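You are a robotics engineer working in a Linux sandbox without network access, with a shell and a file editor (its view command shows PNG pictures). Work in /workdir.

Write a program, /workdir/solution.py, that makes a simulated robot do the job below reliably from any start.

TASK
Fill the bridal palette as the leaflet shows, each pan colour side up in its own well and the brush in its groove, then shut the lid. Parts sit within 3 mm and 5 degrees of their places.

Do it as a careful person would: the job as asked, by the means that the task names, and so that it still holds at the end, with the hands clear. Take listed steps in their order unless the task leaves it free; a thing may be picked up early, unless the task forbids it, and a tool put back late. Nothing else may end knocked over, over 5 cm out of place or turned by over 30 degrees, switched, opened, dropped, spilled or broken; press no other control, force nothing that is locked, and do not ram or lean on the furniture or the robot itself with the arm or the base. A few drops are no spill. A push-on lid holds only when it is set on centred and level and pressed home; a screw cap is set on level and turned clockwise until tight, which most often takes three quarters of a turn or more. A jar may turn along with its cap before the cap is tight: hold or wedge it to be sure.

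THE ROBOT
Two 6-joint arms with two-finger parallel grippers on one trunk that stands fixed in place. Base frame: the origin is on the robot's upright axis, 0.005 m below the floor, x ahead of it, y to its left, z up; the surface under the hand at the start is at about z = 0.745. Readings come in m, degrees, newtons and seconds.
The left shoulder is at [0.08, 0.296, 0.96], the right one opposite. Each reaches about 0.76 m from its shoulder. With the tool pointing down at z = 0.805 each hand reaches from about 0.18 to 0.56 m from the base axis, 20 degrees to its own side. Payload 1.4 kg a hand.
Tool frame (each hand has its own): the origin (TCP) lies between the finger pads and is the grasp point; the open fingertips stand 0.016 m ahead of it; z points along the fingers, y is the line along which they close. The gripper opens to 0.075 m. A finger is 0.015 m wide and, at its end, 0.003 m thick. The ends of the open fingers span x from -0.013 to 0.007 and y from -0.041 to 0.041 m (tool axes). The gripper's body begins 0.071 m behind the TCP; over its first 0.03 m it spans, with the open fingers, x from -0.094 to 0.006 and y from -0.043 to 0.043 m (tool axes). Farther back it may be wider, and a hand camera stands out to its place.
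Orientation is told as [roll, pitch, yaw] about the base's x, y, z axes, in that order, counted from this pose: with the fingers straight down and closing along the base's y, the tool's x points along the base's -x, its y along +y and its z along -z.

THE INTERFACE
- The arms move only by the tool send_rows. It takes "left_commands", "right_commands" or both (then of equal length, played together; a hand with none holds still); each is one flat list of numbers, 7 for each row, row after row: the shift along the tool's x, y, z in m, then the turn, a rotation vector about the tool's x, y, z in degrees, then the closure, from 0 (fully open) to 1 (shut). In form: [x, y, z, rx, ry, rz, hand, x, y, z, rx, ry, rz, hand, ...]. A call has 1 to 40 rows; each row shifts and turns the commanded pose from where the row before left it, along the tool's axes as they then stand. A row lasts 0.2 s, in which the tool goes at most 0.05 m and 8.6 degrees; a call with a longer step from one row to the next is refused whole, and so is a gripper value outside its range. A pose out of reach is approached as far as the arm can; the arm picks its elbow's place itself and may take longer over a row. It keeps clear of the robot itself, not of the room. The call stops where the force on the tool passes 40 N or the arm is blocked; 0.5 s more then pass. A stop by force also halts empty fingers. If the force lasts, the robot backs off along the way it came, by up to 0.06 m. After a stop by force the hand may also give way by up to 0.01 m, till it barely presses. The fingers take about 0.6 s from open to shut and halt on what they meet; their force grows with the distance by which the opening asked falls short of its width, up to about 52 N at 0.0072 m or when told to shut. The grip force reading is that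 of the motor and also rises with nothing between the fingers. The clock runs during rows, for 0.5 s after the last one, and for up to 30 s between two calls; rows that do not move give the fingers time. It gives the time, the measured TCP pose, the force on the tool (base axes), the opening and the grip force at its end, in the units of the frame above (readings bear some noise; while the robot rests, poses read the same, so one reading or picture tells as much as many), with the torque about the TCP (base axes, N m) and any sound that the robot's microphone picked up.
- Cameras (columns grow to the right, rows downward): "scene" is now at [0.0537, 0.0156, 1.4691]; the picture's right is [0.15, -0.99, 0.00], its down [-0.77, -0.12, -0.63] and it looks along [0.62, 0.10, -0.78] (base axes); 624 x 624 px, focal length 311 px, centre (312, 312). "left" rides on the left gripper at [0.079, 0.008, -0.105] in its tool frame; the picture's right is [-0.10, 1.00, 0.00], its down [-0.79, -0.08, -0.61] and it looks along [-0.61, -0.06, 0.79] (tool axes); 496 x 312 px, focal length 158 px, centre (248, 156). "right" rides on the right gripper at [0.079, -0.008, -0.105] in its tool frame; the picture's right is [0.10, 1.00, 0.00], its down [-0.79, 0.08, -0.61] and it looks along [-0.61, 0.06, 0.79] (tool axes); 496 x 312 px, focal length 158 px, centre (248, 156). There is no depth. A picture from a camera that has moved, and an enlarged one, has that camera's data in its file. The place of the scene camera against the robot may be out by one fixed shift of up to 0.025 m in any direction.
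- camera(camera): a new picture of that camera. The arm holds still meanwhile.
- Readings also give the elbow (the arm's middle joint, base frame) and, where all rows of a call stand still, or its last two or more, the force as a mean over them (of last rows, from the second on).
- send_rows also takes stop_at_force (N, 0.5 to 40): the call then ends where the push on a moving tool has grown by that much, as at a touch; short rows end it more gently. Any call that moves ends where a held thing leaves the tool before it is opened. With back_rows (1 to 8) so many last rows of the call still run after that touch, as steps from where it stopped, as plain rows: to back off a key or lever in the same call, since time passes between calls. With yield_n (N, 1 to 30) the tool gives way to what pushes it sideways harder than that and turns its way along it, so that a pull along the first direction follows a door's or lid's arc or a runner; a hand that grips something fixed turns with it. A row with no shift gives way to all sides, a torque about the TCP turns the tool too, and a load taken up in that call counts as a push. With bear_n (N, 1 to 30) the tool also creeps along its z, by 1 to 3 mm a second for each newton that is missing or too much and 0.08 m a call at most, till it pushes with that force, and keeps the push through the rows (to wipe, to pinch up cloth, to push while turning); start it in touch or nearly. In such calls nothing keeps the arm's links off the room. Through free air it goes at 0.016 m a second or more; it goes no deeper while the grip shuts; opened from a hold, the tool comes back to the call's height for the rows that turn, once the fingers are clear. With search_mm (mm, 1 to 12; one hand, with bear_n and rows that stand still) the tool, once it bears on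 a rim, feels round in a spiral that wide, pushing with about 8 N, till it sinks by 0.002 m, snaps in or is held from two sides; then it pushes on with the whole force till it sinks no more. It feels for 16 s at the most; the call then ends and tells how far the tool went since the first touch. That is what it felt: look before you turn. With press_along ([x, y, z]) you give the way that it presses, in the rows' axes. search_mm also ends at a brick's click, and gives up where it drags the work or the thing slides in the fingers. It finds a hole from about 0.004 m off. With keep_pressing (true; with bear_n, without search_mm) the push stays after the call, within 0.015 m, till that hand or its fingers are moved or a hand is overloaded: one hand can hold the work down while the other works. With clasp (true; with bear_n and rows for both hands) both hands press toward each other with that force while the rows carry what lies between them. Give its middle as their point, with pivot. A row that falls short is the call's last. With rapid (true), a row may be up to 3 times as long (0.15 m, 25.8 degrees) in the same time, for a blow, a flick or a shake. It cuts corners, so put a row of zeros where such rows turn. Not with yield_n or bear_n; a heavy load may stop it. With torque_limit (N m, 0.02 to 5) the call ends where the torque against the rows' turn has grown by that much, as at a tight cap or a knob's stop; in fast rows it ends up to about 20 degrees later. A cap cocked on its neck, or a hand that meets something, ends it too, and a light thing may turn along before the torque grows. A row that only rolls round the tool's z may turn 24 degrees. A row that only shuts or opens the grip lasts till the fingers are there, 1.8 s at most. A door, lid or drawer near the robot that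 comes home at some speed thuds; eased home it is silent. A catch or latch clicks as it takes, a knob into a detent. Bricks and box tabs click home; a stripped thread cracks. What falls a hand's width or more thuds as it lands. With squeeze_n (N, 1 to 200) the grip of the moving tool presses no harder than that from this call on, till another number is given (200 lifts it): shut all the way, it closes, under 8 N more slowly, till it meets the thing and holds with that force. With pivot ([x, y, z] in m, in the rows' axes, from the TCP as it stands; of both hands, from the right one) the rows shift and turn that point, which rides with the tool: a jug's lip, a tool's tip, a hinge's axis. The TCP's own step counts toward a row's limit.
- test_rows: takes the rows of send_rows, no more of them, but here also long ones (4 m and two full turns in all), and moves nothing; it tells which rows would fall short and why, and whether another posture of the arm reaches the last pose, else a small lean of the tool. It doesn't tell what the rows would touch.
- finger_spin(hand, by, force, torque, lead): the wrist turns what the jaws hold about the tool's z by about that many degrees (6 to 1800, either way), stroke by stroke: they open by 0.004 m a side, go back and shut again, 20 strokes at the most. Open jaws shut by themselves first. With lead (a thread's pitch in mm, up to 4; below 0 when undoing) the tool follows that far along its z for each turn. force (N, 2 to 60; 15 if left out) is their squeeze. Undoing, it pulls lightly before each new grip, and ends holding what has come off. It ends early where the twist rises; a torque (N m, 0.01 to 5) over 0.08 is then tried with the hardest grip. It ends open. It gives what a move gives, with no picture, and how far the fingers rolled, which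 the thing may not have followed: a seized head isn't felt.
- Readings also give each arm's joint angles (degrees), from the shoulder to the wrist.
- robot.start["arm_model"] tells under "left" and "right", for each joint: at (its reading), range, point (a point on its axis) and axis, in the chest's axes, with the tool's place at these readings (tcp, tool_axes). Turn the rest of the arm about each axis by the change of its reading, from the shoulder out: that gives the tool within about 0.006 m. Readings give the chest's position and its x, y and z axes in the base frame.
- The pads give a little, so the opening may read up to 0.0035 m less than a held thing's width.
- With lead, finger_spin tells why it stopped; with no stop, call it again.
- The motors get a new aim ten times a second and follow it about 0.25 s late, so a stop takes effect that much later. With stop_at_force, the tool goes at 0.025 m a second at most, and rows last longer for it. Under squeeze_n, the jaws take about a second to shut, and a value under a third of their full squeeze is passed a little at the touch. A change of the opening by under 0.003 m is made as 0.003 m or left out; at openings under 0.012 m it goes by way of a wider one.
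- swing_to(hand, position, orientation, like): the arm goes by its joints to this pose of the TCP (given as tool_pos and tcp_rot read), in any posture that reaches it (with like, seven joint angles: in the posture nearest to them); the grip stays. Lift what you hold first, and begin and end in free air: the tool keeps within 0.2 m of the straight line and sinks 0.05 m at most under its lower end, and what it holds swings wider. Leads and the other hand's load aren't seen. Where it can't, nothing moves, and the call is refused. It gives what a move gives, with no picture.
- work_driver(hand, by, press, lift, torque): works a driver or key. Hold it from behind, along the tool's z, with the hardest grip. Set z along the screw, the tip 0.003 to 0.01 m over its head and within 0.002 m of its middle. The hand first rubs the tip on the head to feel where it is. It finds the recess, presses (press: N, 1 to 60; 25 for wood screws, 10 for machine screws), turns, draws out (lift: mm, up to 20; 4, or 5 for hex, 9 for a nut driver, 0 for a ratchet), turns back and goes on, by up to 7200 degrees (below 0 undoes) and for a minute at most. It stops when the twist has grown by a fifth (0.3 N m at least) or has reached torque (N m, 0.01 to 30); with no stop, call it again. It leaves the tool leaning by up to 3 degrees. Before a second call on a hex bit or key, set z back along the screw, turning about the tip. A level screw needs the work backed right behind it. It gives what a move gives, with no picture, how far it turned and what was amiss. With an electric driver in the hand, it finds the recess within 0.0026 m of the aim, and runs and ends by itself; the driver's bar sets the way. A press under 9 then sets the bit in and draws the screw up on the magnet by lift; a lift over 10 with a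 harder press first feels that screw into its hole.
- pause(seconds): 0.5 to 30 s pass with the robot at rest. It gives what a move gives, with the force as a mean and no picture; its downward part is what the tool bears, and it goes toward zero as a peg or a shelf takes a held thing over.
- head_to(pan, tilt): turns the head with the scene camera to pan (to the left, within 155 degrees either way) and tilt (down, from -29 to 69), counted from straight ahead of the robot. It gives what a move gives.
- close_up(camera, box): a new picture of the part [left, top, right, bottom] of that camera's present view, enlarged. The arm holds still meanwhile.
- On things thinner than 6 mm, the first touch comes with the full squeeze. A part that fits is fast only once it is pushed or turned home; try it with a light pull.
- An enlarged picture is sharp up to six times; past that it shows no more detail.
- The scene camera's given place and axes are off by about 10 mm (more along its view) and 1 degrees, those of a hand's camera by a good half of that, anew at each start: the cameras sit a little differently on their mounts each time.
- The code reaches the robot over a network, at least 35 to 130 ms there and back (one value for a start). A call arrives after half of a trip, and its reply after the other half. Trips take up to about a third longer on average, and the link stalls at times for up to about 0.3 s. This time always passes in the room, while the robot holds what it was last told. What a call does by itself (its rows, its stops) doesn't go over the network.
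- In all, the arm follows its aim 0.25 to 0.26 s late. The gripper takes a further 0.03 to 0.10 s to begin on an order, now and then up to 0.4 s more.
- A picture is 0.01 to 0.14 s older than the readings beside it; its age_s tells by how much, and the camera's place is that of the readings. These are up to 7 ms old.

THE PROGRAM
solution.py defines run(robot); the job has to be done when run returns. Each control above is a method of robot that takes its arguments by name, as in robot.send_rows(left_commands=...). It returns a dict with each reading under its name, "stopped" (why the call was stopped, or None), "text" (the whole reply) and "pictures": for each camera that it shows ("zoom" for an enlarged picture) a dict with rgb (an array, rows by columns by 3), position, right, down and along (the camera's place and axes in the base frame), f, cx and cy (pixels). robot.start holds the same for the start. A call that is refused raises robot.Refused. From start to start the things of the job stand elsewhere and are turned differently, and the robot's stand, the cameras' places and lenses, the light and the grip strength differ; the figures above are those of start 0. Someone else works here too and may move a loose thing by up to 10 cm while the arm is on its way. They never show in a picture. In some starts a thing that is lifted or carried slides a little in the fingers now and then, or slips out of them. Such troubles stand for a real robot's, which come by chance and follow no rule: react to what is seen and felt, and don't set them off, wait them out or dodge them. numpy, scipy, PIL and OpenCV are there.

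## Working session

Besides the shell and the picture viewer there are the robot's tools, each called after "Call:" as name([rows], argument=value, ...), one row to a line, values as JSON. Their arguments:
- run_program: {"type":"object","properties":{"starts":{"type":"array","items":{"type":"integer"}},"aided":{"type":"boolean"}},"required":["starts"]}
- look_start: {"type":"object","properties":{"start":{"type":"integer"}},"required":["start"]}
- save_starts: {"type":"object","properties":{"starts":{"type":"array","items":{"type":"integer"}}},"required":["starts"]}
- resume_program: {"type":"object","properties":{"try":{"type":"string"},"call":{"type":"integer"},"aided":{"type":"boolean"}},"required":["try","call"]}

Start 0 reads:
time: 0.0
left_tool_pos: [0.3076, 0.246, 0.9607]
left_tcp_rot: [-0.4, 0.2, -0.1]
left_contact_force: [-0.6, 0.3, -0.6]
left_torque: [-0.05, 0.04, 0.01]
left_opening: 0.0751
left_gripper_force: 0.0
left_joint angles: [10.2, 5.6, 0.0, 103.1, 71.4, 89.5, 10.1]
left_elbow: [0.1051, 0.2919, 1.2229]
right_tool_pos: [0.2982, -0.4056, 0.9576]
right_tcp_rot: [-0.5, 0.7, -0.8]
right_contact_force: [1.6, 0.2, -0.3]
right_torque: [0.0, 0.04, -0.01]
right_opening: 0.0751
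right_gripper_force: 0.0
right_joint angles: [-20.2, 7.1, 0.0, 102.3, 71.1, 90.7, -19.5]
right_elbow: [0.1091, -0.3182, 1.2222]
chest position: [-0.0001, 0.0002, 0.9599]
chest axes: [[1.0, 0.0, 0.0], [0.0, 1.0, 0.0], [0.0, 0.0, 1.0]]
head pan, tilt: [8.9, 51.3]
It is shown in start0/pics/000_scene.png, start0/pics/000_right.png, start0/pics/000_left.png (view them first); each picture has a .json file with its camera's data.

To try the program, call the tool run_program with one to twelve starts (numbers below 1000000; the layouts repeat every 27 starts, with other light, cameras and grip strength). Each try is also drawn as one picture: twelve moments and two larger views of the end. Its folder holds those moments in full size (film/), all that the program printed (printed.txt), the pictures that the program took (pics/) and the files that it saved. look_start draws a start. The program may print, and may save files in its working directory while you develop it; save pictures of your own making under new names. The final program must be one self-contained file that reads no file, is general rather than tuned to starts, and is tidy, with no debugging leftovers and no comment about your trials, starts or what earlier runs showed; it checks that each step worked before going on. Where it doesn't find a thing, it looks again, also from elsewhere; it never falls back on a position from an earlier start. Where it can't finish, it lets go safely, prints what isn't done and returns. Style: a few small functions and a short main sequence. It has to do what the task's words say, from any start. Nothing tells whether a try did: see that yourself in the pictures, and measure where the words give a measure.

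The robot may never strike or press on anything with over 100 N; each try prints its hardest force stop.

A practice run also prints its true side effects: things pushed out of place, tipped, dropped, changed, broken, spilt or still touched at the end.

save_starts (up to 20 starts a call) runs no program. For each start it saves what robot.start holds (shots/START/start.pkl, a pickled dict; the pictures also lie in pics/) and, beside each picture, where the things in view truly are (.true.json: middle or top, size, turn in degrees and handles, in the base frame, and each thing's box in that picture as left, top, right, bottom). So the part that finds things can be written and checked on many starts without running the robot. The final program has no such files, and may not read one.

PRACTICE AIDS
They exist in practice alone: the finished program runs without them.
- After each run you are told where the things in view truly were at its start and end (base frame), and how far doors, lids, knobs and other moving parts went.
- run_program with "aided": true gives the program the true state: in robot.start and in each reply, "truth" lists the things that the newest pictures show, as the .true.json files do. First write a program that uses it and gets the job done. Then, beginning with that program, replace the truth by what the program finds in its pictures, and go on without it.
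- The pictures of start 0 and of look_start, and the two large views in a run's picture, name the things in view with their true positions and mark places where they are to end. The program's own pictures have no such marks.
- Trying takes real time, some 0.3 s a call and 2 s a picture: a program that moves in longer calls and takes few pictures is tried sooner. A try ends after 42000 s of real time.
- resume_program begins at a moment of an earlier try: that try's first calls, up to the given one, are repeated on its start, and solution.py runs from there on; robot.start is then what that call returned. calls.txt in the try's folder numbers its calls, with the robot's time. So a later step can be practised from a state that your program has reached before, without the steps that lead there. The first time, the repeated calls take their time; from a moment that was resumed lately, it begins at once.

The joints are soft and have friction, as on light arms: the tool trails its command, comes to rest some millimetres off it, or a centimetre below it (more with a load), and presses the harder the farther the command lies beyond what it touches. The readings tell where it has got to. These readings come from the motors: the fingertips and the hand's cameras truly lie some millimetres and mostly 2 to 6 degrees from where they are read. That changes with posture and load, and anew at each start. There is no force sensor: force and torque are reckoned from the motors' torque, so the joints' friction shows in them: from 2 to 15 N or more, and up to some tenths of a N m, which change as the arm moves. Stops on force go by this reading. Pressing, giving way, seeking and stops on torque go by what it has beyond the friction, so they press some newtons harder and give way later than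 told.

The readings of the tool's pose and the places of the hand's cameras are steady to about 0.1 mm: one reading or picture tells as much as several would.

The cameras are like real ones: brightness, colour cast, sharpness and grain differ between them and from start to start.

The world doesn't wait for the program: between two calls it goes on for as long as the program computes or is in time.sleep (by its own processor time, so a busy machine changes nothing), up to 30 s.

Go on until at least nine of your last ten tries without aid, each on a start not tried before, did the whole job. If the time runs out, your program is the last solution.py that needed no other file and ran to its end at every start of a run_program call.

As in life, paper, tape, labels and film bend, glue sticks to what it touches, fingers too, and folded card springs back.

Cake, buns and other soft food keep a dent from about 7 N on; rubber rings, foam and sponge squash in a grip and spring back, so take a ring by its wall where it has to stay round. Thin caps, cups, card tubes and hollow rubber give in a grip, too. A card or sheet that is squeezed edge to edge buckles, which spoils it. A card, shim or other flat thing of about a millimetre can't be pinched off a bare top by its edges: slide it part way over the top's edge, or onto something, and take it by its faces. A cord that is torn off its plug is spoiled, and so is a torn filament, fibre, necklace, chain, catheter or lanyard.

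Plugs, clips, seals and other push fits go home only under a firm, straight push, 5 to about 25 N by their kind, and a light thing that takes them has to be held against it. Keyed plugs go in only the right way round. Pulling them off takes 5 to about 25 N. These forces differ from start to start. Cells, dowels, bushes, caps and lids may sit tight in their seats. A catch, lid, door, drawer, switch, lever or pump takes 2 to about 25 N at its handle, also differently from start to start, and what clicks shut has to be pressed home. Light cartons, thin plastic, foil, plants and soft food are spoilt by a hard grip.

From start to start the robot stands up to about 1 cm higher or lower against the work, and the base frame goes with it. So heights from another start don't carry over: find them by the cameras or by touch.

```bash
cd /workdir; ls -laR . | head -50; cat start0/pics/*.json; nproc; python3 -c "import cv2, scipy, numpy; print(cv2.__version__, scipy.__version__, numpy.__version__)"
```

```text
.:
total 16
drwxr-xr-x  4 agent agent 4096 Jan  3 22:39 .
drwxr-xr-x 22 root  root  4096 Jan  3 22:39 ..
drwxr-xr-x  2 agent agent 4096 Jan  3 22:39 pics
drwxr-xr-x  3 agent agent 4096 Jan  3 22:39 start0

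./pics:
total 8
drwxr-xr-x 2 agent agent 4096 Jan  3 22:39 .
drwxr-xr-x 4 agent agent 4096 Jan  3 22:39 ..

./start0:
total 12
drwxr-xr-x 3 agent agent 4096 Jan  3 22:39 .
drwxr-xr-x 4 agent agent 4096 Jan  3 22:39 ..
drwxr-xr-x 2 agent agent 4096 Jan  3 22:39 pics

./start0/pics:
total 1008
drwxr-xr-x 2 agent agent   4096 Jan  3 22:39 .
drwxr-xr-x 3 agent agent   4096 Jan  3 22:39 ..
-rw-r--r-- 1 agent agent    197 Jan  1  1970 000_left.json
-rw-r--r-- 1 agent agent 216331 Jan  1  1970 000_left.png
-rw-r--r-- 1 agent agent    198 Jan  1  1970 000_right.json
-rw-r--r-- 1 agent agent 236755 Jan  1  1970 000_right.png
-rw-r--r-- 1 agent agent    198 Jan  1  1970 000_scene.json
-rw-r--r-- 1 agent agent 554974 Jan  1  1970 000_scene.png
{"position": [0.2274, 0.2538, 1.0661], "right": [0.101, 0.9949, -0.0083], "down": [0.79, -0.0752, 0.6084], "along": [0.6047, -0.0681, -0.7936], "f": 157.5, "cx": 248.0, "cy": 156.0, "age_s": 0.043}{"position": [0.2207, -0.4117, 1.0631], "right": [-0.0831, 0.9965, -0.0074], "down": [0.7966, 0.071, 0.6003], "along": [0.5988, 0.044, -0.7997], "f": 157.5, "cx": 248.0, "cy": 156.0, "age_s": 0.038}{"position": [0.0537, 0.0156, 1.4691], "right": [0.1548, -0.9879, 0.0], "down": [-0.7709, -0.1208, -0.6254], "along": [0.6179, 0.0968, -0.7803], "f": 311.3, "cx": 312.0, "cy": 312.0, "age_s": 0.026}2
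4.12.0 1.16.1 2.3.5
```

View /workdir/start0/pics/000_scene.png

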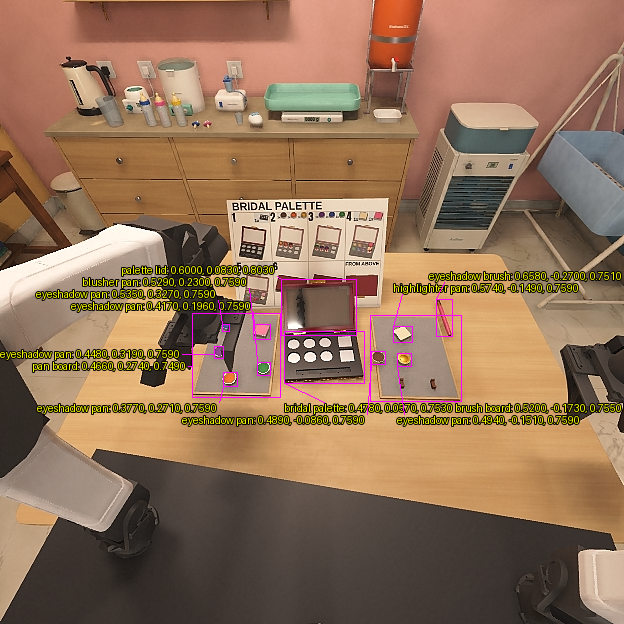

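View /workdir/start0/pics/000_right.png

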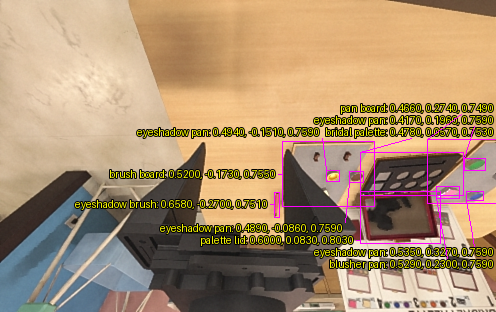

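View /workdir/start0/pics/000_left.png

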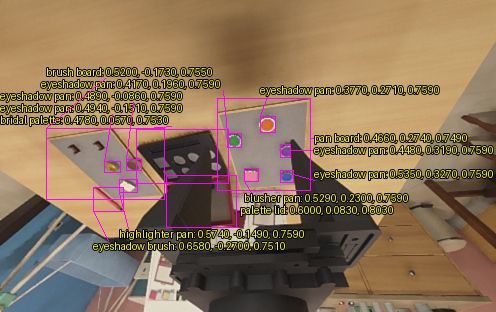

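Call:
save_starts(starts=[0,1,2,3,4,5,6,7,8,9,10,11,12,13,14,15,16,17,18,19])

```text
shots/0: start.pkl, pics/000_scene.true.json, pics/000_right.true.json, pics/000_left.true.json
shots/1: start.pkl, pics/000_scene.true.json, pics/000_right.true.json, pics/000_left.true.json
shots/2: start.pkl, pics/000_scene.true.json, pics/000_right.true.json, pics/000_left.true.json
shots/3: start.pkl, pics/000_scene.true.json, pics/000_right.true.json, pics/000_left.true.json
shots/4: start.pkl, pics/000_scene.true.json, pics/000_right.true.json, pics/000_left.true.json
shots/5: start.pkl, pics/000_scene.true.json, pics/000_right.true.json, pics/000_left.true.json
shots/6: start.pkl, pics/000_scene.true.json, pics/000_right.true.json, pics/000_left.true.json
shots/7: start.pkl, pics/000_scene.true.json, pics/000_right.true.json, pics/000_left.true.json
shots/8: start.pkl, pics/000_scene.true.json, pics/000_right.true.json, pics/000_left.true.json
shots/9: start.pkl, pics/000_scene.true.json, pics/000_right.true.json, pics/000_left.true.json
shots/10: start.pkl, pics/000_scene.true.json, pics/000_right.true.json, pics/000_left.true.json
shots/11: start.pkl, pics/000_scene.true.json, pics/000_right.true.json, pics/000_left.true.json
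shots/12: start.pkl, pics/000_scene.true.json, pics/000_right.true.json, pics/000_left.true.json
shots/13: start.pkl, pics/000_scene.true.json, pics/000_right.true.json, pics/000_left.true.json
shots/14: start.pkl, pics/000_scene.true.json, pics/000_right.true.json, pics/000_left.true.json
shots/15: start.pkl, pics/000_scene.true.json, pics/000_right.true.json, pics/000_left.true.json
shots/16: start.pkl, pics/000_scene.true.json, pics/000_right.true.json, pics/000_left.true.json
shots/17: start.pkl, pics/000_scene.true.json, pics/000_right.true.json, pics/000_left.true.json
shots/18: start.pkl, pics/000_scene.true.json, pics/000_right.true.json, pics/000_left.true.json
shots/19: start.pkl, pics/000_scene.true.json, pics/000_right.true.json, pics/000_left.true.json
```

Call:
look_start(start=1)

```text
time: 0.0
left_tool_pos: [0.2877, 0.2732, 0.9978]
left_tcp_rot: [0.5, -0.1, -0.2]
left_contact_force: [-0.4, -0.6, -0.2]
left_torque: [0.05, -0.01, 0.01]
left_opening: 0.075
left_gripper_force: 0.0
left_joint angles: [6.0, 0.2, 0.0, 100.3, 79.4, 90.5, 5.8]
left_elbow: [0.0811, 0.2979, 1.2239]
right_tool_pos: [0.3779, -0.4356, 0.9501]
right_tcp_rot: [-0.6, -0.3, -0.6]
right_contact_force: [0.1, 0.1, -0.4]
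right_torque: [-0.01, -0.01, -0.03]
right_opening: 0.075
right_gripper_force: 0.1
right_joint angles: [-20.4, 25.2, 0.0, 80.5, 73.8, 90.5, -19.8]
right_elbow: [0.184, -0.346, 1.1991]
chest position: [-0.0001, 0.0, 0.96]
chest axes: [[1.0, 0.0, 0.0], [0.0, 1.0, 0.0], [0.0, 0.0, 1.0]]
head pan, tilt: [8.9, 61.8]
pictures: runs/002_start1/pics/000_scene.png, runs/002_start1/pics/000_right.png, runs/002_start1/pics/000_left.png
```

```bash
cd /workdir; ls shots/0 shots/0/pics; cat shots/0/pics/000_scene.true.json; echo; python3 -c "
import pickle
s=pickle.load(open('shots/0/start.pkl','rb'))
for k,v in s.items():
    if k=='pictures':
        for c,p in v.items(): print(c,{a:(b.shape if a=='rgb' else b) for a,b in p.items()})
    else: print(k,v)
"
```

```text
shots/0:
pics
start.pkl

shots/0/pics:
000_left.json
000_left.png
000_left.true.json
000_right.json
000_right.png
000_right.true.json
000_scene.json
000_scene.png
000_scene.true.json
{"time_s": 0.0, "things": [{"name": "bridal palette", "centre": [0.478, 0.057, 0.753], "size": [0.196, 0.132, 0.016], "yaw": -78.0, "tilt": 0, "foot_top_z": [0.745, 0.761], "box": [284, 331, 364, 383]}, {"name": "eyeshadow pan", "centre": [0.494, -0.151, 0.759], "size": [0.032, 0.032, 0.012], "yaw": 118.0, "tilt": 0, "foot_top_z": [0.753, 0.765], "box": [397, 353, 411, 366]}, {"name": "eyeshadow pan", "centre": [0.377, 0.271, 0.759], "size": [0.032, 0.032, 0.012], "yaw": -7.0, "tilt": 0, "foot_top_z": [0.753, 0.765], "box": [223, 372, 237, 386]}, {"name": "eyeshadow pan", "centre": [0.489, -0.086, 0.759], "size": [0.032, 0.032, 0.012], "yaw": 84.0, "tilt": 0, "foot_top_z": [0.753, 0.765], "box": [371, 351, 385, 364]}, {"name": "eyeshadow pan", "centre": [0.417, 0.196, 0.759], "size": [0.032, 0.032, 0.012], "yaw": 32.0, "tilt": 0, "foot_top_z":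 [0.753, 0.765], "box": [257, 362, 270, 375]}, {"name": "eyeshadow pan", "centre": [0.535, 0.327, 0.759], "size": [0.032, 0.032, 0.012], "yaw": -83.0, "tilt": 0, "foot_top_z": [0.753, 0.765], "box": [222, 324, 229, 331]}, {"name": "eyeshadow pan", "centre": [0.448, 0.319, 0.759], "size": [0.032, 0.032, 0.012], "yaw": 84.0, "tilt": 0, "foot_top_z": [0.753, 0.765], "box": [214, 346, 223, 358]}, {"name": "blusher pan", "centre": [0.529, 0.23, 0.759], "size": [0.036, 0.036, 0.012], "yaw": 84.0, "tilt": 0, "foot_top_z": [0.753, 0.765], "box": [253, 324, 270, 339]}, {"name": "highlighter pan", "centre": [0.574, -0.149, 0.759], "size": [0.036, 0.036, 0.012], "yaw": -55.0, "tilt": 0, "foot_top_z": [0.753, 0.765], "box": [393, 326, 412, 342]}, {"name": "eyeshadow brush", "centre": [0.658, -0.27, 0.751], "size": [0.132, 0.012, 0.012], "yaw": 9.0, "tilt": 105, "foot_top_z": [0.743, 0.758], "box": [436, 299, 452, 336]}, {"name": "pan board", "centre": [0.466, 0.274, 0.749], "size": [0.19, 0.25, 0.008], "yaw": -83.0, "tilt": 0, "foot_top_z": [0.745, 0.753], "box": [192, 313, 280, 397]}, {"name": "palette lid", "centre": [0.6, 0.083, 0.803], "handles": [[0.646, 0.092, 0.855]], "moves": "turns", "axis": [-0.2, 0.98, 0.0], "pivot": [0.545, 0.071, 0.761], "now": 135.0, "shut_open": [0.0, 135.0], "box": [281, 279, 356, 335]}, {"name": "brush board", "centre": [0.52, -0.173, 0.755], "size": [0.19, 0.25, 0.021], "yaw": -83.0, "tilt": 0, "foot_top_z": [0.745, 0.766], "box": [370, 315, 461, 401]}]}
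stopped None
text time: 0.0
left_tool_pos: [0.3076, 0.246, 0.9607]
left_tcp_rot: [-0.4, 0.2, -0.1]
left_contact_force: [-0.6, 0.3, -0.6]
left_torque: [-0.05, 0.04, 0.01]
left_opening: 0.0751
left_gripper_force: 0.0
left_joint angles: [10.2, 5.6, 0.0, 103.1, 71.4, 89.5, 10.1]
left_elbow: [0.1051, 0.2919, 1.2229]
right_tool_pos: [0.2982, -0.4056, 0.9576]
right_tcp_rot: [-0.5, 0.7, -0.8]
right_contact_force: [1.6, 0.2, -0.3]
right_torque: [0.0, 0.04, -0.01]
right_opening: 0.0751
right_gripper_force: 0.0
right_joint angles: [-20.2, 7.1, 0.0, 102.3, 71.1, 90.7, -19.5]
right_elbow: [0.1091, -0.3182, 1.2222]
chest position: [-0.0001, 0.0002, 0.9599]
chest axes: [[1.0, 0.0, 0.0], [0.0, 1.0, 0.0], [0.0, 0.0, 1.0]]
head pan, tilt: [8.9, 51.3]
time 0.0
left_tool_pos [0.3076, 0.246, 0.9607]
left_tcp_rot [-0.4, 0.2, -0.1]
left_contact_force [-0.6, 0.3, -0.6]
left_torque [-0.05, 0.04, 0.01]
left_opening 0.0751
left_gripper_force 0.0
left_joint angles [10.2, 5.6, 0.0, 103.1, 71.4, 89.5, 10.1]
left_elbow [0.1051, 0.2919, 1.2229]
right_tool_pos [0.2982, -0.4056, 0.9576]
right_tcp_rot [-0.5, 0.7, -0.8]
right_contact_force [1.6, 0.2, -0.3]
right_torque [0.0, 0.04, -0.01]
right_opening 0.0751
right_gripper_force 0.0
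right_joint angles [-20.2, 7.1, 0.0, 102.3, 71.1, 90.7, -19.5]
right_elbow [0.1091, -0.3182, 1.2222]
chest position [-0.0001, 0.0002, 0.9599]
chest axes [[1.0, 0.0, 0.0], [0.0, 1.0, 0.0], [0.0, 0.0, 1.0]]
head pan, tilt [8.9, 51.3]
scene {'position': array([0.0537, 0.0156, 1.4691]), 'right': array([ 0.1548, -0.9879,  0.    ]), 'down': array([-0.7709, -0.1208, -0.6254]), 'along': array([ 0.6179,  0.0968, -0.7803]), 'f': 311.3, 'cx': 312.0, 'cy': 312.0, 'age_s': 0.026, 'rgb': (624, 624, 3)}
right {'position': array([ 0.2207, -0.4117,  1.0631]), 'right': array([-0.0831,  0.9965, -0.0074]), 'down': array([0.7966, 0.071 , 0.6003]), 'along': array([ 0.5988,  0.044 , -0.7997]), 'f': 157.5, 'cx': 248.0, 'cy': 156.0, 'age_s': 0.038, 'rgb': (312, 496, 3)}
left {'position': array([0.2274, 0.2538, 1.0661]), 'right': array([ 0.101 ,  0.9949, -0.0083]), 'down': array([ 0.79  , -0.0752,  0.6084]), 'along': array([ 0.6047, -0.0681, -0.7936]), 'f': 157.5, 'cx': 248.0, 'cy': 156.0, 'age_s': 0.043, 'rgb': (312, 496, 3)}
arm_model {'left': {'at': [10.23, 5.61, 0.0, 103.14, 71.38, 89.54, 10.1], 'range': [[-148.0, 173.0], [-88.0, 118.0], [0.0, 0.0], [2.0, 175.0], [-88.0, 88.0], [2.0, 178.0], [-118.0, 118.0]], 'point': [[0.06, 0.3, -0.0409], [0.0797, 0.2964, 0.0], [0.0797, 0.2964, 0.0], [0.1051, 0.2918, 0.2627], [0.3524, 0.2472, 0.2408], [0.3911, 0.2403, 0.1667], [0.3521, 0.247, 0.1315]], 'axis': [[0.0, 0.0, -1.0], [0.1776, 0.9841, 0.0], [0.0, 0.0, 0.0], [0.1776, 0.9841, 0.0], [0.1776, 0.9841, 0.0], [0.9841, -0.1776, -0.0022], [0.0036, 0.0076, 1.0]], 'slides': [False, False, False, False, False, False, False], 'tcp': [0.3076, 0.2461, 0.0007], 'tool_axes': [[-1.0, 0.0023, 0.0036], [0.0023, 1.0, -0.0076], [-0.0036, -0.0076, -1.0]]}, 'right': {'at': [-20.22, 7.08, 0.0, 102.29, 71.13, 90.71, -19.47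], 'range': [[-148.0, 173.0], [-88.0, 118.0], [0.0, 0.0], [2.0, 175.0], [-88.0, 88.0], [2.0, 178.0], [-118.0, 118.0]], 'point': [[0.06, -0.3, -0.0409], [0.0788, -0.3069, 0.0], [0.0788, -0.3069, 0.0], [0.1093, -0.3181, 0.262], [0.3449, -0.4049, 0.2374], [0.3813, -0.4184, 0.163], [0.3438, -0.405, 0.1281]], 'axis': [[0.0, 0.0, 1.0], [0.3457, 0.9384, 0.0], [0.0, 0.0, 0.0], [0.3457, 0.9384, 0.0], [0.3457, 0.9384, 0.0], [-0.9383, 0.3456, 0.0086], [-0.0124, -0.0086, -0.9999]], 'slides': [False, False, False, False, False, False, False], 'tcp': [0.2982, -0.4056, -0.0024], 'tool_axes': [[-0.9998, 0.0132, 0.0123], [0.0131, 0.9999, -0.0088], [-0.0124, -0.0086, -0.9999]]}}
```

Call:
save_starts(starts=[20,21,22,23,24,25,26])

```text
shots/20: start.pkl, pics/000_scene.true.json, pics/000_right.true.json, pics/000_left.true.json
shots/21: start.pkl, pics/000_scene.true.json, pics/000_right.true.json, pics/000_left.true.json
shots/22: start.pkl, pics/000_scene.true.json, pics/000_right.true.json, pics/000_left.true.json
shots/23: start.pkl, pics/000_scene.true.json, pics/000_right.true.json, pics/000_left.true.json
shots/24: start.pkl, pics/000_scene.true.json, pics/000_right.true.json, pics/000_left.true.json
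shots/25: start.pkl, pics/000_scene.true.json, pics/000_right.true.json, pics/000_left.true.json
shots/26: start.pkl, pics/000_scene.true.json, pics/000_right.true.json, pics/000_left.true.json
```

View /workdir/runs/002_start1/pics/000_scene.png

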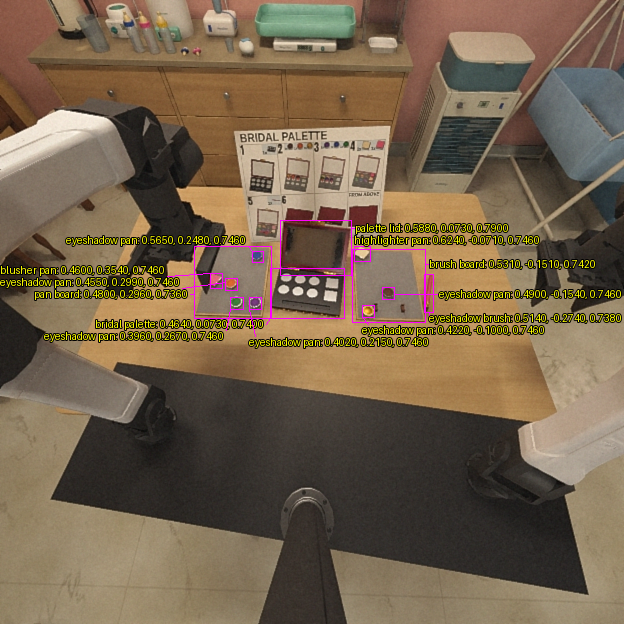

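```bash
cd /workdir; mkdir -p tmp; cat > tmp/m.py <<'E'
import pickle,json,numpy as np,cv2
ims=[]
for i in range(27):
    s=pickle.load(open(f'shots/{i}/start.pkl','rb'))
    t=json.load(open(f'shots/{i}/pics/000_scene.true.json'))['things']
    print(i,s['head pan, tilt'],s['scene']['f'],s['left']['f'],s['right']['f'],s['left_tool_pos'],s['right_tool_pos'])
    for o in t:
        print('    ',o['name'],o['centre'],o.get('size'),o.get('yaw'),o.get('tilt'),o.get('now',''))
    p=[o for o in t if o['name']=='bridal palette'][0]['box']
    cx,cy=(p[0]+p[2])//2,(p[1]+p[3])//2
    im=s['scene']['rgb'][max(0,cy-190):max(0,cy-190)+260,cx-170:cx+170]
    im=cv2.resize(im,None,fx=1.9,fy=1.9,interpolation=cv2.INTER_CUBIC)
    cv2.putText(im,str(i),(5,30),0,1,(255,255,0),2)
    ims.append(im)
for k in range(3):
    g=np.vstack([np.hstack(ims[k*9+r*3:k*9+r*3+3]) for r in range(3)])
    cv2.imwrite(f'tmp/m{k}.png',g[:,:,::-1])
E
python3 tmp/m.py > tmp/all.txt; head -130 tmp/all.txt
```

```text
Traceback (most recent call last):
  File "/workdir/tmp/m.py", line 6, in <module>
    print(i,s['head pan, tilt'],s['scene']['f'],s['left']['f'],s['right']['f'],s['left_tool_pos'],s['right_tool_pos'])
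                                ~^^^^^^^^^
KeyError: 'scene'
```

View /workdir/tmp/m0.png

```text
The path /workdir/tmp/m0.png does not exist. Please provide a valid path.
```

```bash
cd /workdir; sed -i "s/s\['scene'\]/s['pictures']['scene']/g; s/s\['left'\]/s['pictures']['left']/g; s/s\['right'\]/s['pictures']['right']/g" tmp/m.py; python3 tmp/m.py > tmp/all.txt; head -60 tmp/all.txt; grep -E "brush |bridal|lid" tmp/all.txt | sort -s -k1,2 | cut -c1-90
```

```text
0 [8.9, 51.3] 311.3 157.5 157.5 [0.3076, 0.246, 0.9607] [0.2982, -0.4056, 0.9576]
     bridal palette [0.478, 0.057, 0.753] [0.196, 0.132, 0.016] -78.0 0 
     eyeshadow pan [0.494, -0.151, 0.759] [0.032, 0.032, 0.012] 118.0 0 
     eyeshadow pan [0.377, 0.271, 0.759] [0.032, 0.032, 0.012] -7.0 0 
     eyeshadow pan [0.489, -0.086, 0.759] [0.032, 0.032, 0.012] 84.0 0 
     eyeshadow pan [0.417, 0.196, 0.759] [0.032, 0.032, 0.012] 32.0 0 
     eyeshadow pan [0.535, 0.327, 0.759] [0.032, 0.032, 0.012] -83.0 0 
     eyeshadow pan [0.448, 0.319, 0.759] [0.032, 0.032, 0.012] 84.0 0 
     blusher pan [0.529, 0.23, 0.759] [0.036, 0.036, 0.012] 84.0 0 
     highlighter pan [0.574, -0.149, 0.759] [0.036, 0.036, 0.012] -55.0 0 
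     eyeshadow brush [0.658, -0.27, 0.751] [0.132, 0.012, 0.012] 9.0 105 
     pan board [0.466, 0.274, 0.749] [0.19, 0.25, 0.008] -83.0 0 
     palette lid [0.6, 0.083, 0.803] None None None 135.0
     brush board [0.52, -0.173, 0.755] [0.19, 0.25, 0.021] -83.0 0 
1 [8.9, 61.8] 276.2 157.5 157.5 [0.2877, 0.2732, 0.9978] [0.3779, -0.4356, 0.9501]
     bridal palette [0.464, 0.073, 0.74] [0.196, 0.132, 0.016] -90.0 0 
     eyeshadow pan [0.422, -0.1, 0.746] [0.032, 0.032, 0.012] 166.0 0 
     eyeshadow pan [0.455, 0.299, 0.746] [0.032, 0.032, 0.012] -177.0 0 
     eyeshadow pan [0.49, -0.154, 0.746] [0.032, 0.032, 0.012] -165.0 0 
     eyeshadow pan [0.396, 0.267, 0.746] [0.032, 0.032, 0.012] -49.0 0 
     eyeshadow pan [0.565, 0.248, 0.746] [0.032, 0.032, 0.012] 45.0 0 
     eyeshadow pan [0.402, 0.215, 0.746] [0.032, 0.032, 0.012] -84.0 0 
     blusher pan [0.46, 0.354, 0.746] [0.036, 0.036, 0.012] -18.0 0 
     highlighter pan [0.624, -0.071, 0.746] [0.036, 0.036, 0.012] -121.0 0 
     eyeshadow brush [0.514, -0.274, 0.738] [0.132, 0.012, 0.012] 171.0 165 
     pan board [0.48, 0.296, 0.736] [0.19, 0.25, 0.008] -84.0 0 
     brush board [0.531, -0.151, 0.742] [0.19, 0.25, 0.021] -84.0 0 
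     palette lid [0.588, 0.073, 0.79] None None None 135.0
2 [-10.0, 61.1] 248.9 157.5 157.5 [0.2488, 0.4804, 0.9632] [0.278, -0.4457, 0.9645]
     bridal palette [0.55, -0.003, 0.758] [0.196, 0.132, 0.016] -88.0 0 
     eyeshadow pan [0.69, -0.223, 0.764] [0.032, 0.032, 0.012] 65.0 0 
     eyeshadow pan [0.63, 0.277, 0.764] [0.032, 0.032, 0.012] -179.0 0 
     eyeshadow pan [0.522, -0.33, 0.764] [0.032, 0.032, 0.012] 71.0 0 
     eyeshadow pan [0.577, 0.146, 0.764] [0.032, 0.032, 0.012] -150.0 0 
     eyeshadow pan [0.555, 0.257, 0.764] [0.032, 0.032, 0.012] -70.0 0 
     eyeshadow pan [0.512, 0.146, 0.764] [0.032, 0.032, 0.012] -47.0 0 
     blusher pan [0.663, 0.192, 0.764] [0.036, 0.036, 0.012] -16.0 0 
     highlighter pan [0.605, -0.261, 0.764] [0.036, 0.036, 0.012] 72.0 0 
     eyeshadow brush [0.537, -0.215, 0.763] [0.132, 0.012, 0.012] 87.0 15 
     brush board [0.594, -0.242, 0.76] [0.19, 0.25, 0.021] -92.0 0 
3 [-12.8, 58.6] 309.1 157.5 157.5 [0.3023, 0.1439, 0.9933] [0.2847, -0.1718, 1.0109]
     bridal palette [0.455, -0.103, 0.74] [0.196, 0.132, 0.016] -80.0 0 
     eyeshadow pan [0.577, -0.41, 0.746] [0.032, 0.032, 0.012] 91.0 0 
     eyeshadow pan [0.433, 0.1, 0.746] [0.032, 0.032, 0.012] 125.0 0 
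     eyeshadow pan [0.52, -0.404, 0.746] [0.032, 0.032, 0.012] 39.0 0 
     eyeshadow pan [0.489, 0.177, 0.746] [0.032, 0.032, 0.012] 179.0 0 
     eyeshadow pan [0.563, 0.154, 0.746] [0.032, 0.032, 0.012] 136.0 0 
     eyeshadow pan [0.495, 0.102, 0.746] [0.032, 0.032, 0.012] -76.0 0 
     blusher pan [0.562, 0.069, 0.746] [0.036, 0.036, 0.012] -14.0 0 
     highlighter pan [0.547, -0.347, 0.746] [0.036, 0.036, 0.012] 2.0 0 
     eyeshadow brush [0.391, -0.326, 0.744] [0.132, 0.012, 0.012] -48.0 9 
     pan board [0.489, 0.127, 0.736] [0.19, 0.25, 0.008] -88.0 0 
     palette lid [0.577, -0.081, 0.79] None None None 135.0
     brush board [0.524, -0.34, 0.742] [0.19, 0.25, 0.021] -86.0 0 
4 [-18.7, 53.3] 249.4 157.5 157.5 [0.2694, 0.447, 0.9887] [0.3017, -0.1375, 0.9653]
     bridal palette [0.464, -0.093, 0.758] [0.196, 0.132, 0.016] -96.0 0 
     eyeshadow pan [0.496, -0.33, 0.764] [0.032, 0.032, 0.012] -92.0 0 
     eyeshadow pan [0.498, 0.188, 0.764] [0.032, 0.032, 0.012] 10.0 0 
     eyeshadow pan [0.509, -0.239, 0.764] [0.032, 0.032, 0.012] 89.0 0 
     eyeshadow pan [0.492, 0.08, 0.764] [0.032, 0.032, 0.012] -62.0 0 
     bridal palette [0.478, 0.057, 0.753] [0.196, 0.132, 0.016] -78.0 0 
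     bridal palette [0.464, 0.073, 0.74] [0.196, 0.132, 0.016] -90.0 0 
     bridal palette [0.55, -0.003, 0.758] [0.196, 0.132, 0.016] -88.0 0 
     bridal palette [0.455, -0.103, 0.74] [0.196, 0.132, 0.016] -80.0 0 
     bridal palette [0.464, -0.093, 0.758] [0.196, 0.132, 0.016] -96.0 0 
     bridal palette [0.506, 0.077, 0.75] [0.196, 0.132, 0.016] -80.0 0 
     bridal palette [0.547, -0.046, 0.747] [0.196, 0.132, 0.016] 3.0 0 
     bridal palette [0.516, 0.018, 0.74] [0.196, 0.132, 0.016] -89.0 0 
     bridal palette [0.487, 0.01, 0.758] [0.196, 0.132, 0.016] -89.0 0 
     bridal palette [0.464, -0.075, 0.743] [0.196, 0.132, 0.016] -94.0 0 
     bridal palette [0.514, -0.112, 0.738] [0.196, 0.132, 0.016] -87.0 0 
     bridal palette [0.528, 0.018, 0.748] [0.196, 0.132, 0.016] -90.0 0 
     bridal palette [0.488, -0.147, 0.751] [0.196, 0.132, 0.016] -102.0 0 
     bridal palette [0.476, -0.097, 0.751] [0.196, 0.132, 0.016] -100.0 0 
     bridal palette [0.474, -0.1, 0.743] [0.196, 0.132, 0.016] -78.0 0 
     bridal palette [0.487, -0.141, 0.752] [0.196, 0.132, 0.016] -100.0 0 
     bridal palette [0.516, -0.091, 0.741] [0.196, 0.132, 0.016] -92.0 0 
     bridal palette [0.492, -0.164, 0.756] [0.196, 0.132, 0.016] -93.0 0 
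     bridal palette [0.514, 0.031, 0.751] [0.196, 0.132, 0.016] -96.0 0 
     bridal palette [0.483, -0.03, 0.743] [0.196, 0.132, 0.016] -91.0 0 
     bridal palette [0.492, 0.047, 0.742] [0.196, 0.132, 0.016] -90.0 0 
     bridal palette [0.486, -0.013, 0.74] [0.196, 0.132, 0.016] -85.0 0 
     bridal palette [0.531, -0.164, 0.751] [0.196, 0.132, 0.016] 109.0 0 
     bridal palette [0.481, 0.065, 0.757] [0.196, 0.132, 0.016] -79.0 0 
     bridal palette [0.486, -0.006, 0.741] [0.196, 0.132, 0.016] -83.0 0 
     bridal palette [0.498, -0.045, 0.744] [0.196, 0.132, 0.016] -91.0 0 
     bridal palette [0.47, 0.031, 0.747] [0.196, 0.132, 0.016] -81.0 0 
     brush board [0.52, -0.173, 0.755] [0.19, 0.25, 0.021] -83.0 0 
     brush board [0.531, -0.151, 0.742] [0.19, 0.25, 0.021] -84.0 0 
     brush board [0.594, -0.242, 0.76] [0.19, 0.25, 0.021] -92.0 0 
     brush board [0.524, -0.34, 0.742] [0.19, 0.25, 0.021] -86.0 0 
     brush board [0.488, -0.323, 0.76] [0.19, 0.25, 0.021] -89.0 0 
     brush board [0.547, -0.153, 0.753] [0.19, 0.25, 0.021] -81.0 0 
     brush board [0.566, -0.292, 0.75] [0.19, 0.25, 0.021] -85.0 0 
     brush board [0.559, -0.21, 0.743] [0.19, 0.25, 0.021] -89.0 0 
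     brush board [0.513, -0.221, 0.76] [0.19, 0.25, 0.021] -87.0 0 
     brush board [0.467, -0.299, 0.746] [0.19, 0.25, 0.021] -98.0 0 
     brush board [0.516, -0.344, 0.741] [0.19, 0.25, 0.021] -92.0 0 
     brush board [0.596, -0.207, 0.751] [0.19, 0.25, 0.021] -84.0 0 
     brush board [0.467, -0.389, 0.753] [0.19, 0.25, 0.021] -103.0 0 
     brush board [0.484, -0.331, 0.754] [0.19, 0.25, 0.021] -96.0 0 
     brush board [0.524, -0.324, 0.746] [0.19, 0.25, 0.021] -86.0 0 
     brush board [0.491, -0.369, 0.755] [0.19, 0.25, 0.021] -97.0 0 
     brush board [0.543, -0.324, 0.744] [0.19, 0.25, 0.021] -85.0 0 
     brush board [0.512, -0.379, 0.758] [0.19, 0.25, 0.021] -91.0 0 
     brush board [0.53, -0.19, 0.753] [0.19, 0.25, 0.021] -87.0 0 
     brush board [0.483, -0.266, 0.745] [0.19, 0.25, 0.021] -96.0 0 
     brush board [0.55, -0.171, 0.744] [0.19, 0.25, 0.021] -84.0 0 
     brush board [0.531, -0.256, 0.742] [0.19, 0.25, 0.021] -80.0 0 
     brush board [0.542, -0.388, 0.753] [0.19, 0.25, 0.021] -88.0 0 
     brush board [0.548, -0.147, 0.759] [0.19, 0.25, 0.021] -84.0 0 
     brush board [0.491, -0.24, 0.743] [0.19, 0.25, 0.021] -101.0 0 
     brush board [0.503, -0.279, 0.746] [0.19, 0.25, 0.021] -99.0 0 
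     brush board [0.522, -0.193, 0.749] [0.19, 0.25, 0.021] -83.0 0 
     eyeshadow brush [0.658, -0.27, 0.751] [0.132, 0.012, 0.012] 9.0 105 
     eyeshadow brush [0.514, -0.274, 0.738] [0.132, 0.012, 0.012] 171.0 165 
     eyeshadow brush [0.537, -0.215, 0.763] [0.132, 0.012, 0.012] 87.0 15 
     eyeshadow brush [0.391, -0.326, 0.744] [0.132, 0.012, 0.012] -48.0 9 
     eyeshadow brush [0.417, -0.253, 0.763] [0.132, 0.012, 0.012] 146.0 15 
     eyeshadow brush [0.381, -0.168, 0.748] [0.132, 0.012, 0.012] 90.0 75 
     eyeshadow brush [0.421, -0.202, 0.745] [0.132, 0.012, 0.012] 32.0 170 
     eyeshadow brush [0.477, -0.128, 0.746] [0.132, 0.012, 0.012] -20.0 15 
     eyeshadow brush [0.452, -0.282, 0.764] [0.132, 0.012, 0.012] -174.0 15 
     eyeshadow brush [0.404, -0.25, 0.749] [0.132, 0.012, 0.012] 53.0 15 
     eyeshadow brush [0.493, -0.45, 0.736] [0.132, 0.012, 0.012] -3.0 15 
     eyeshadow brush [0.683, -0.334, 0.746] [0.132, 0.012, 0.012] -164.0 7 
     eyeshadow brush [0.525, -0.4, 0.757] [0.132, 0.012, 0.012] -12.0 15 
     eyeshadow brush [0.606, -0.335, 0.757] [0.132, 0.012, 0.012] 83.0 15 
     eyeshadow brush [0.531, -0.321, 0.749] [0.132, 0.012, 0.012] 7.0 15 
     eyeshadow brush [0.42, -0.46, 0.757] [0.132, 0.012, 0.012] -135.0 12 
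     eyeshadow brush [0.501, -0.408, 0.747] [0.132, 0.012, 0.012] 61.0 15 
     eyeshadow brush [0.411, -0.389, 0.762] [0.132, 0.012, 0.012] 20.0 15 
     eyeshadow brush [0.568, -0.186, 0.756] [0.132, 0.012, 0.012] 1.0 15 
     eyeshadow brush [0.442, -0.156, 0.74] [0.132, 0.012, 0.012] -3.0 75 
     eyeshadow brush [0.459, -0.18, 0.756] [0.132, 0.012, 0.012] -84.0 8 
     eyeshadow brush [0.633, -0.231, 0.745] [0.132, 0.012, 0.012] -4.0 15 
     eyeshadow brush [0.451, -0.392, 0.765] [0.132, 0.012, 0.012] -88.0 8 
     eyeshadow brush [0.499, -0.225, 0.763] [0.132, 0.012, 0.012] -123.0 15 
     eyeshadow brush [0.33, -0.171, 0.739] [0.132, 0.012, 0.012] -125.0 56 
     eyeshadow brush [0.403, -0.241, 0.75] [0.132, 0.012, 0.012] 147.0 15 
     eyeshadow brush [0.437, -0.088, 0.745] [0.132, 0.012, 0.012] -179.0 75 
     palette lid [0.6, 0.083, 0.803] None None None 135.0
     palette lid [0.588, 0.073, 0.79] None None None 135.0
     palette lid [0.577, -0.081, 0.79] None None None 135.0
     palette lid [0.588, -0.107, 0.808] None None None 135.0
     palette lid [0.628, 0.099, 0.8] None None None 135.0
     palette lid [0.54, 0.078, 0.797] None None None 135.0
     palette lid [0.611, 0.012, 0.808] None None None 135.0
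     palette lid [0.588, -0.084, 0.793] None None None 135.0
     palette lid [0.638, -0.106, 0.789] None None None 135.0
     palette lid [0.652, 0.019, 0.798] None None None 135.0
     palette lid [0.609, -0.173, 0.801] None None None 135.0
     palette lid [0.599, -0.119, 0.801] None None None 135.0
     palette lid [0.596, -0.075, 0.794] None None None 135.0
     palette lid [0.61, -0.162, 0.802] None None None 135.0
     palette lid [0.64, -0.095, 0.791] None None None 135.0
     palette lid [0.616, -0.17, 0.806] None None None 135.0
     palette lid [0.607, -0.032, 0.793] None None None 135.0
     palette lid [0.616, 0.048, 0.792] None None None 135.0
     palette lid [0.61, -0.002, 0.79] None None None 135.0
     palette lid [0.414, -0.204, 0.801] None None None 135.0
     palette lid [0.603, 0.088, 0.807] None None None 135.0
     palette lid [0.609, 0.009, 0.791] None None None 135.0
     palette lid [0.622, -0.048, 0.794] None None None 135.0
```

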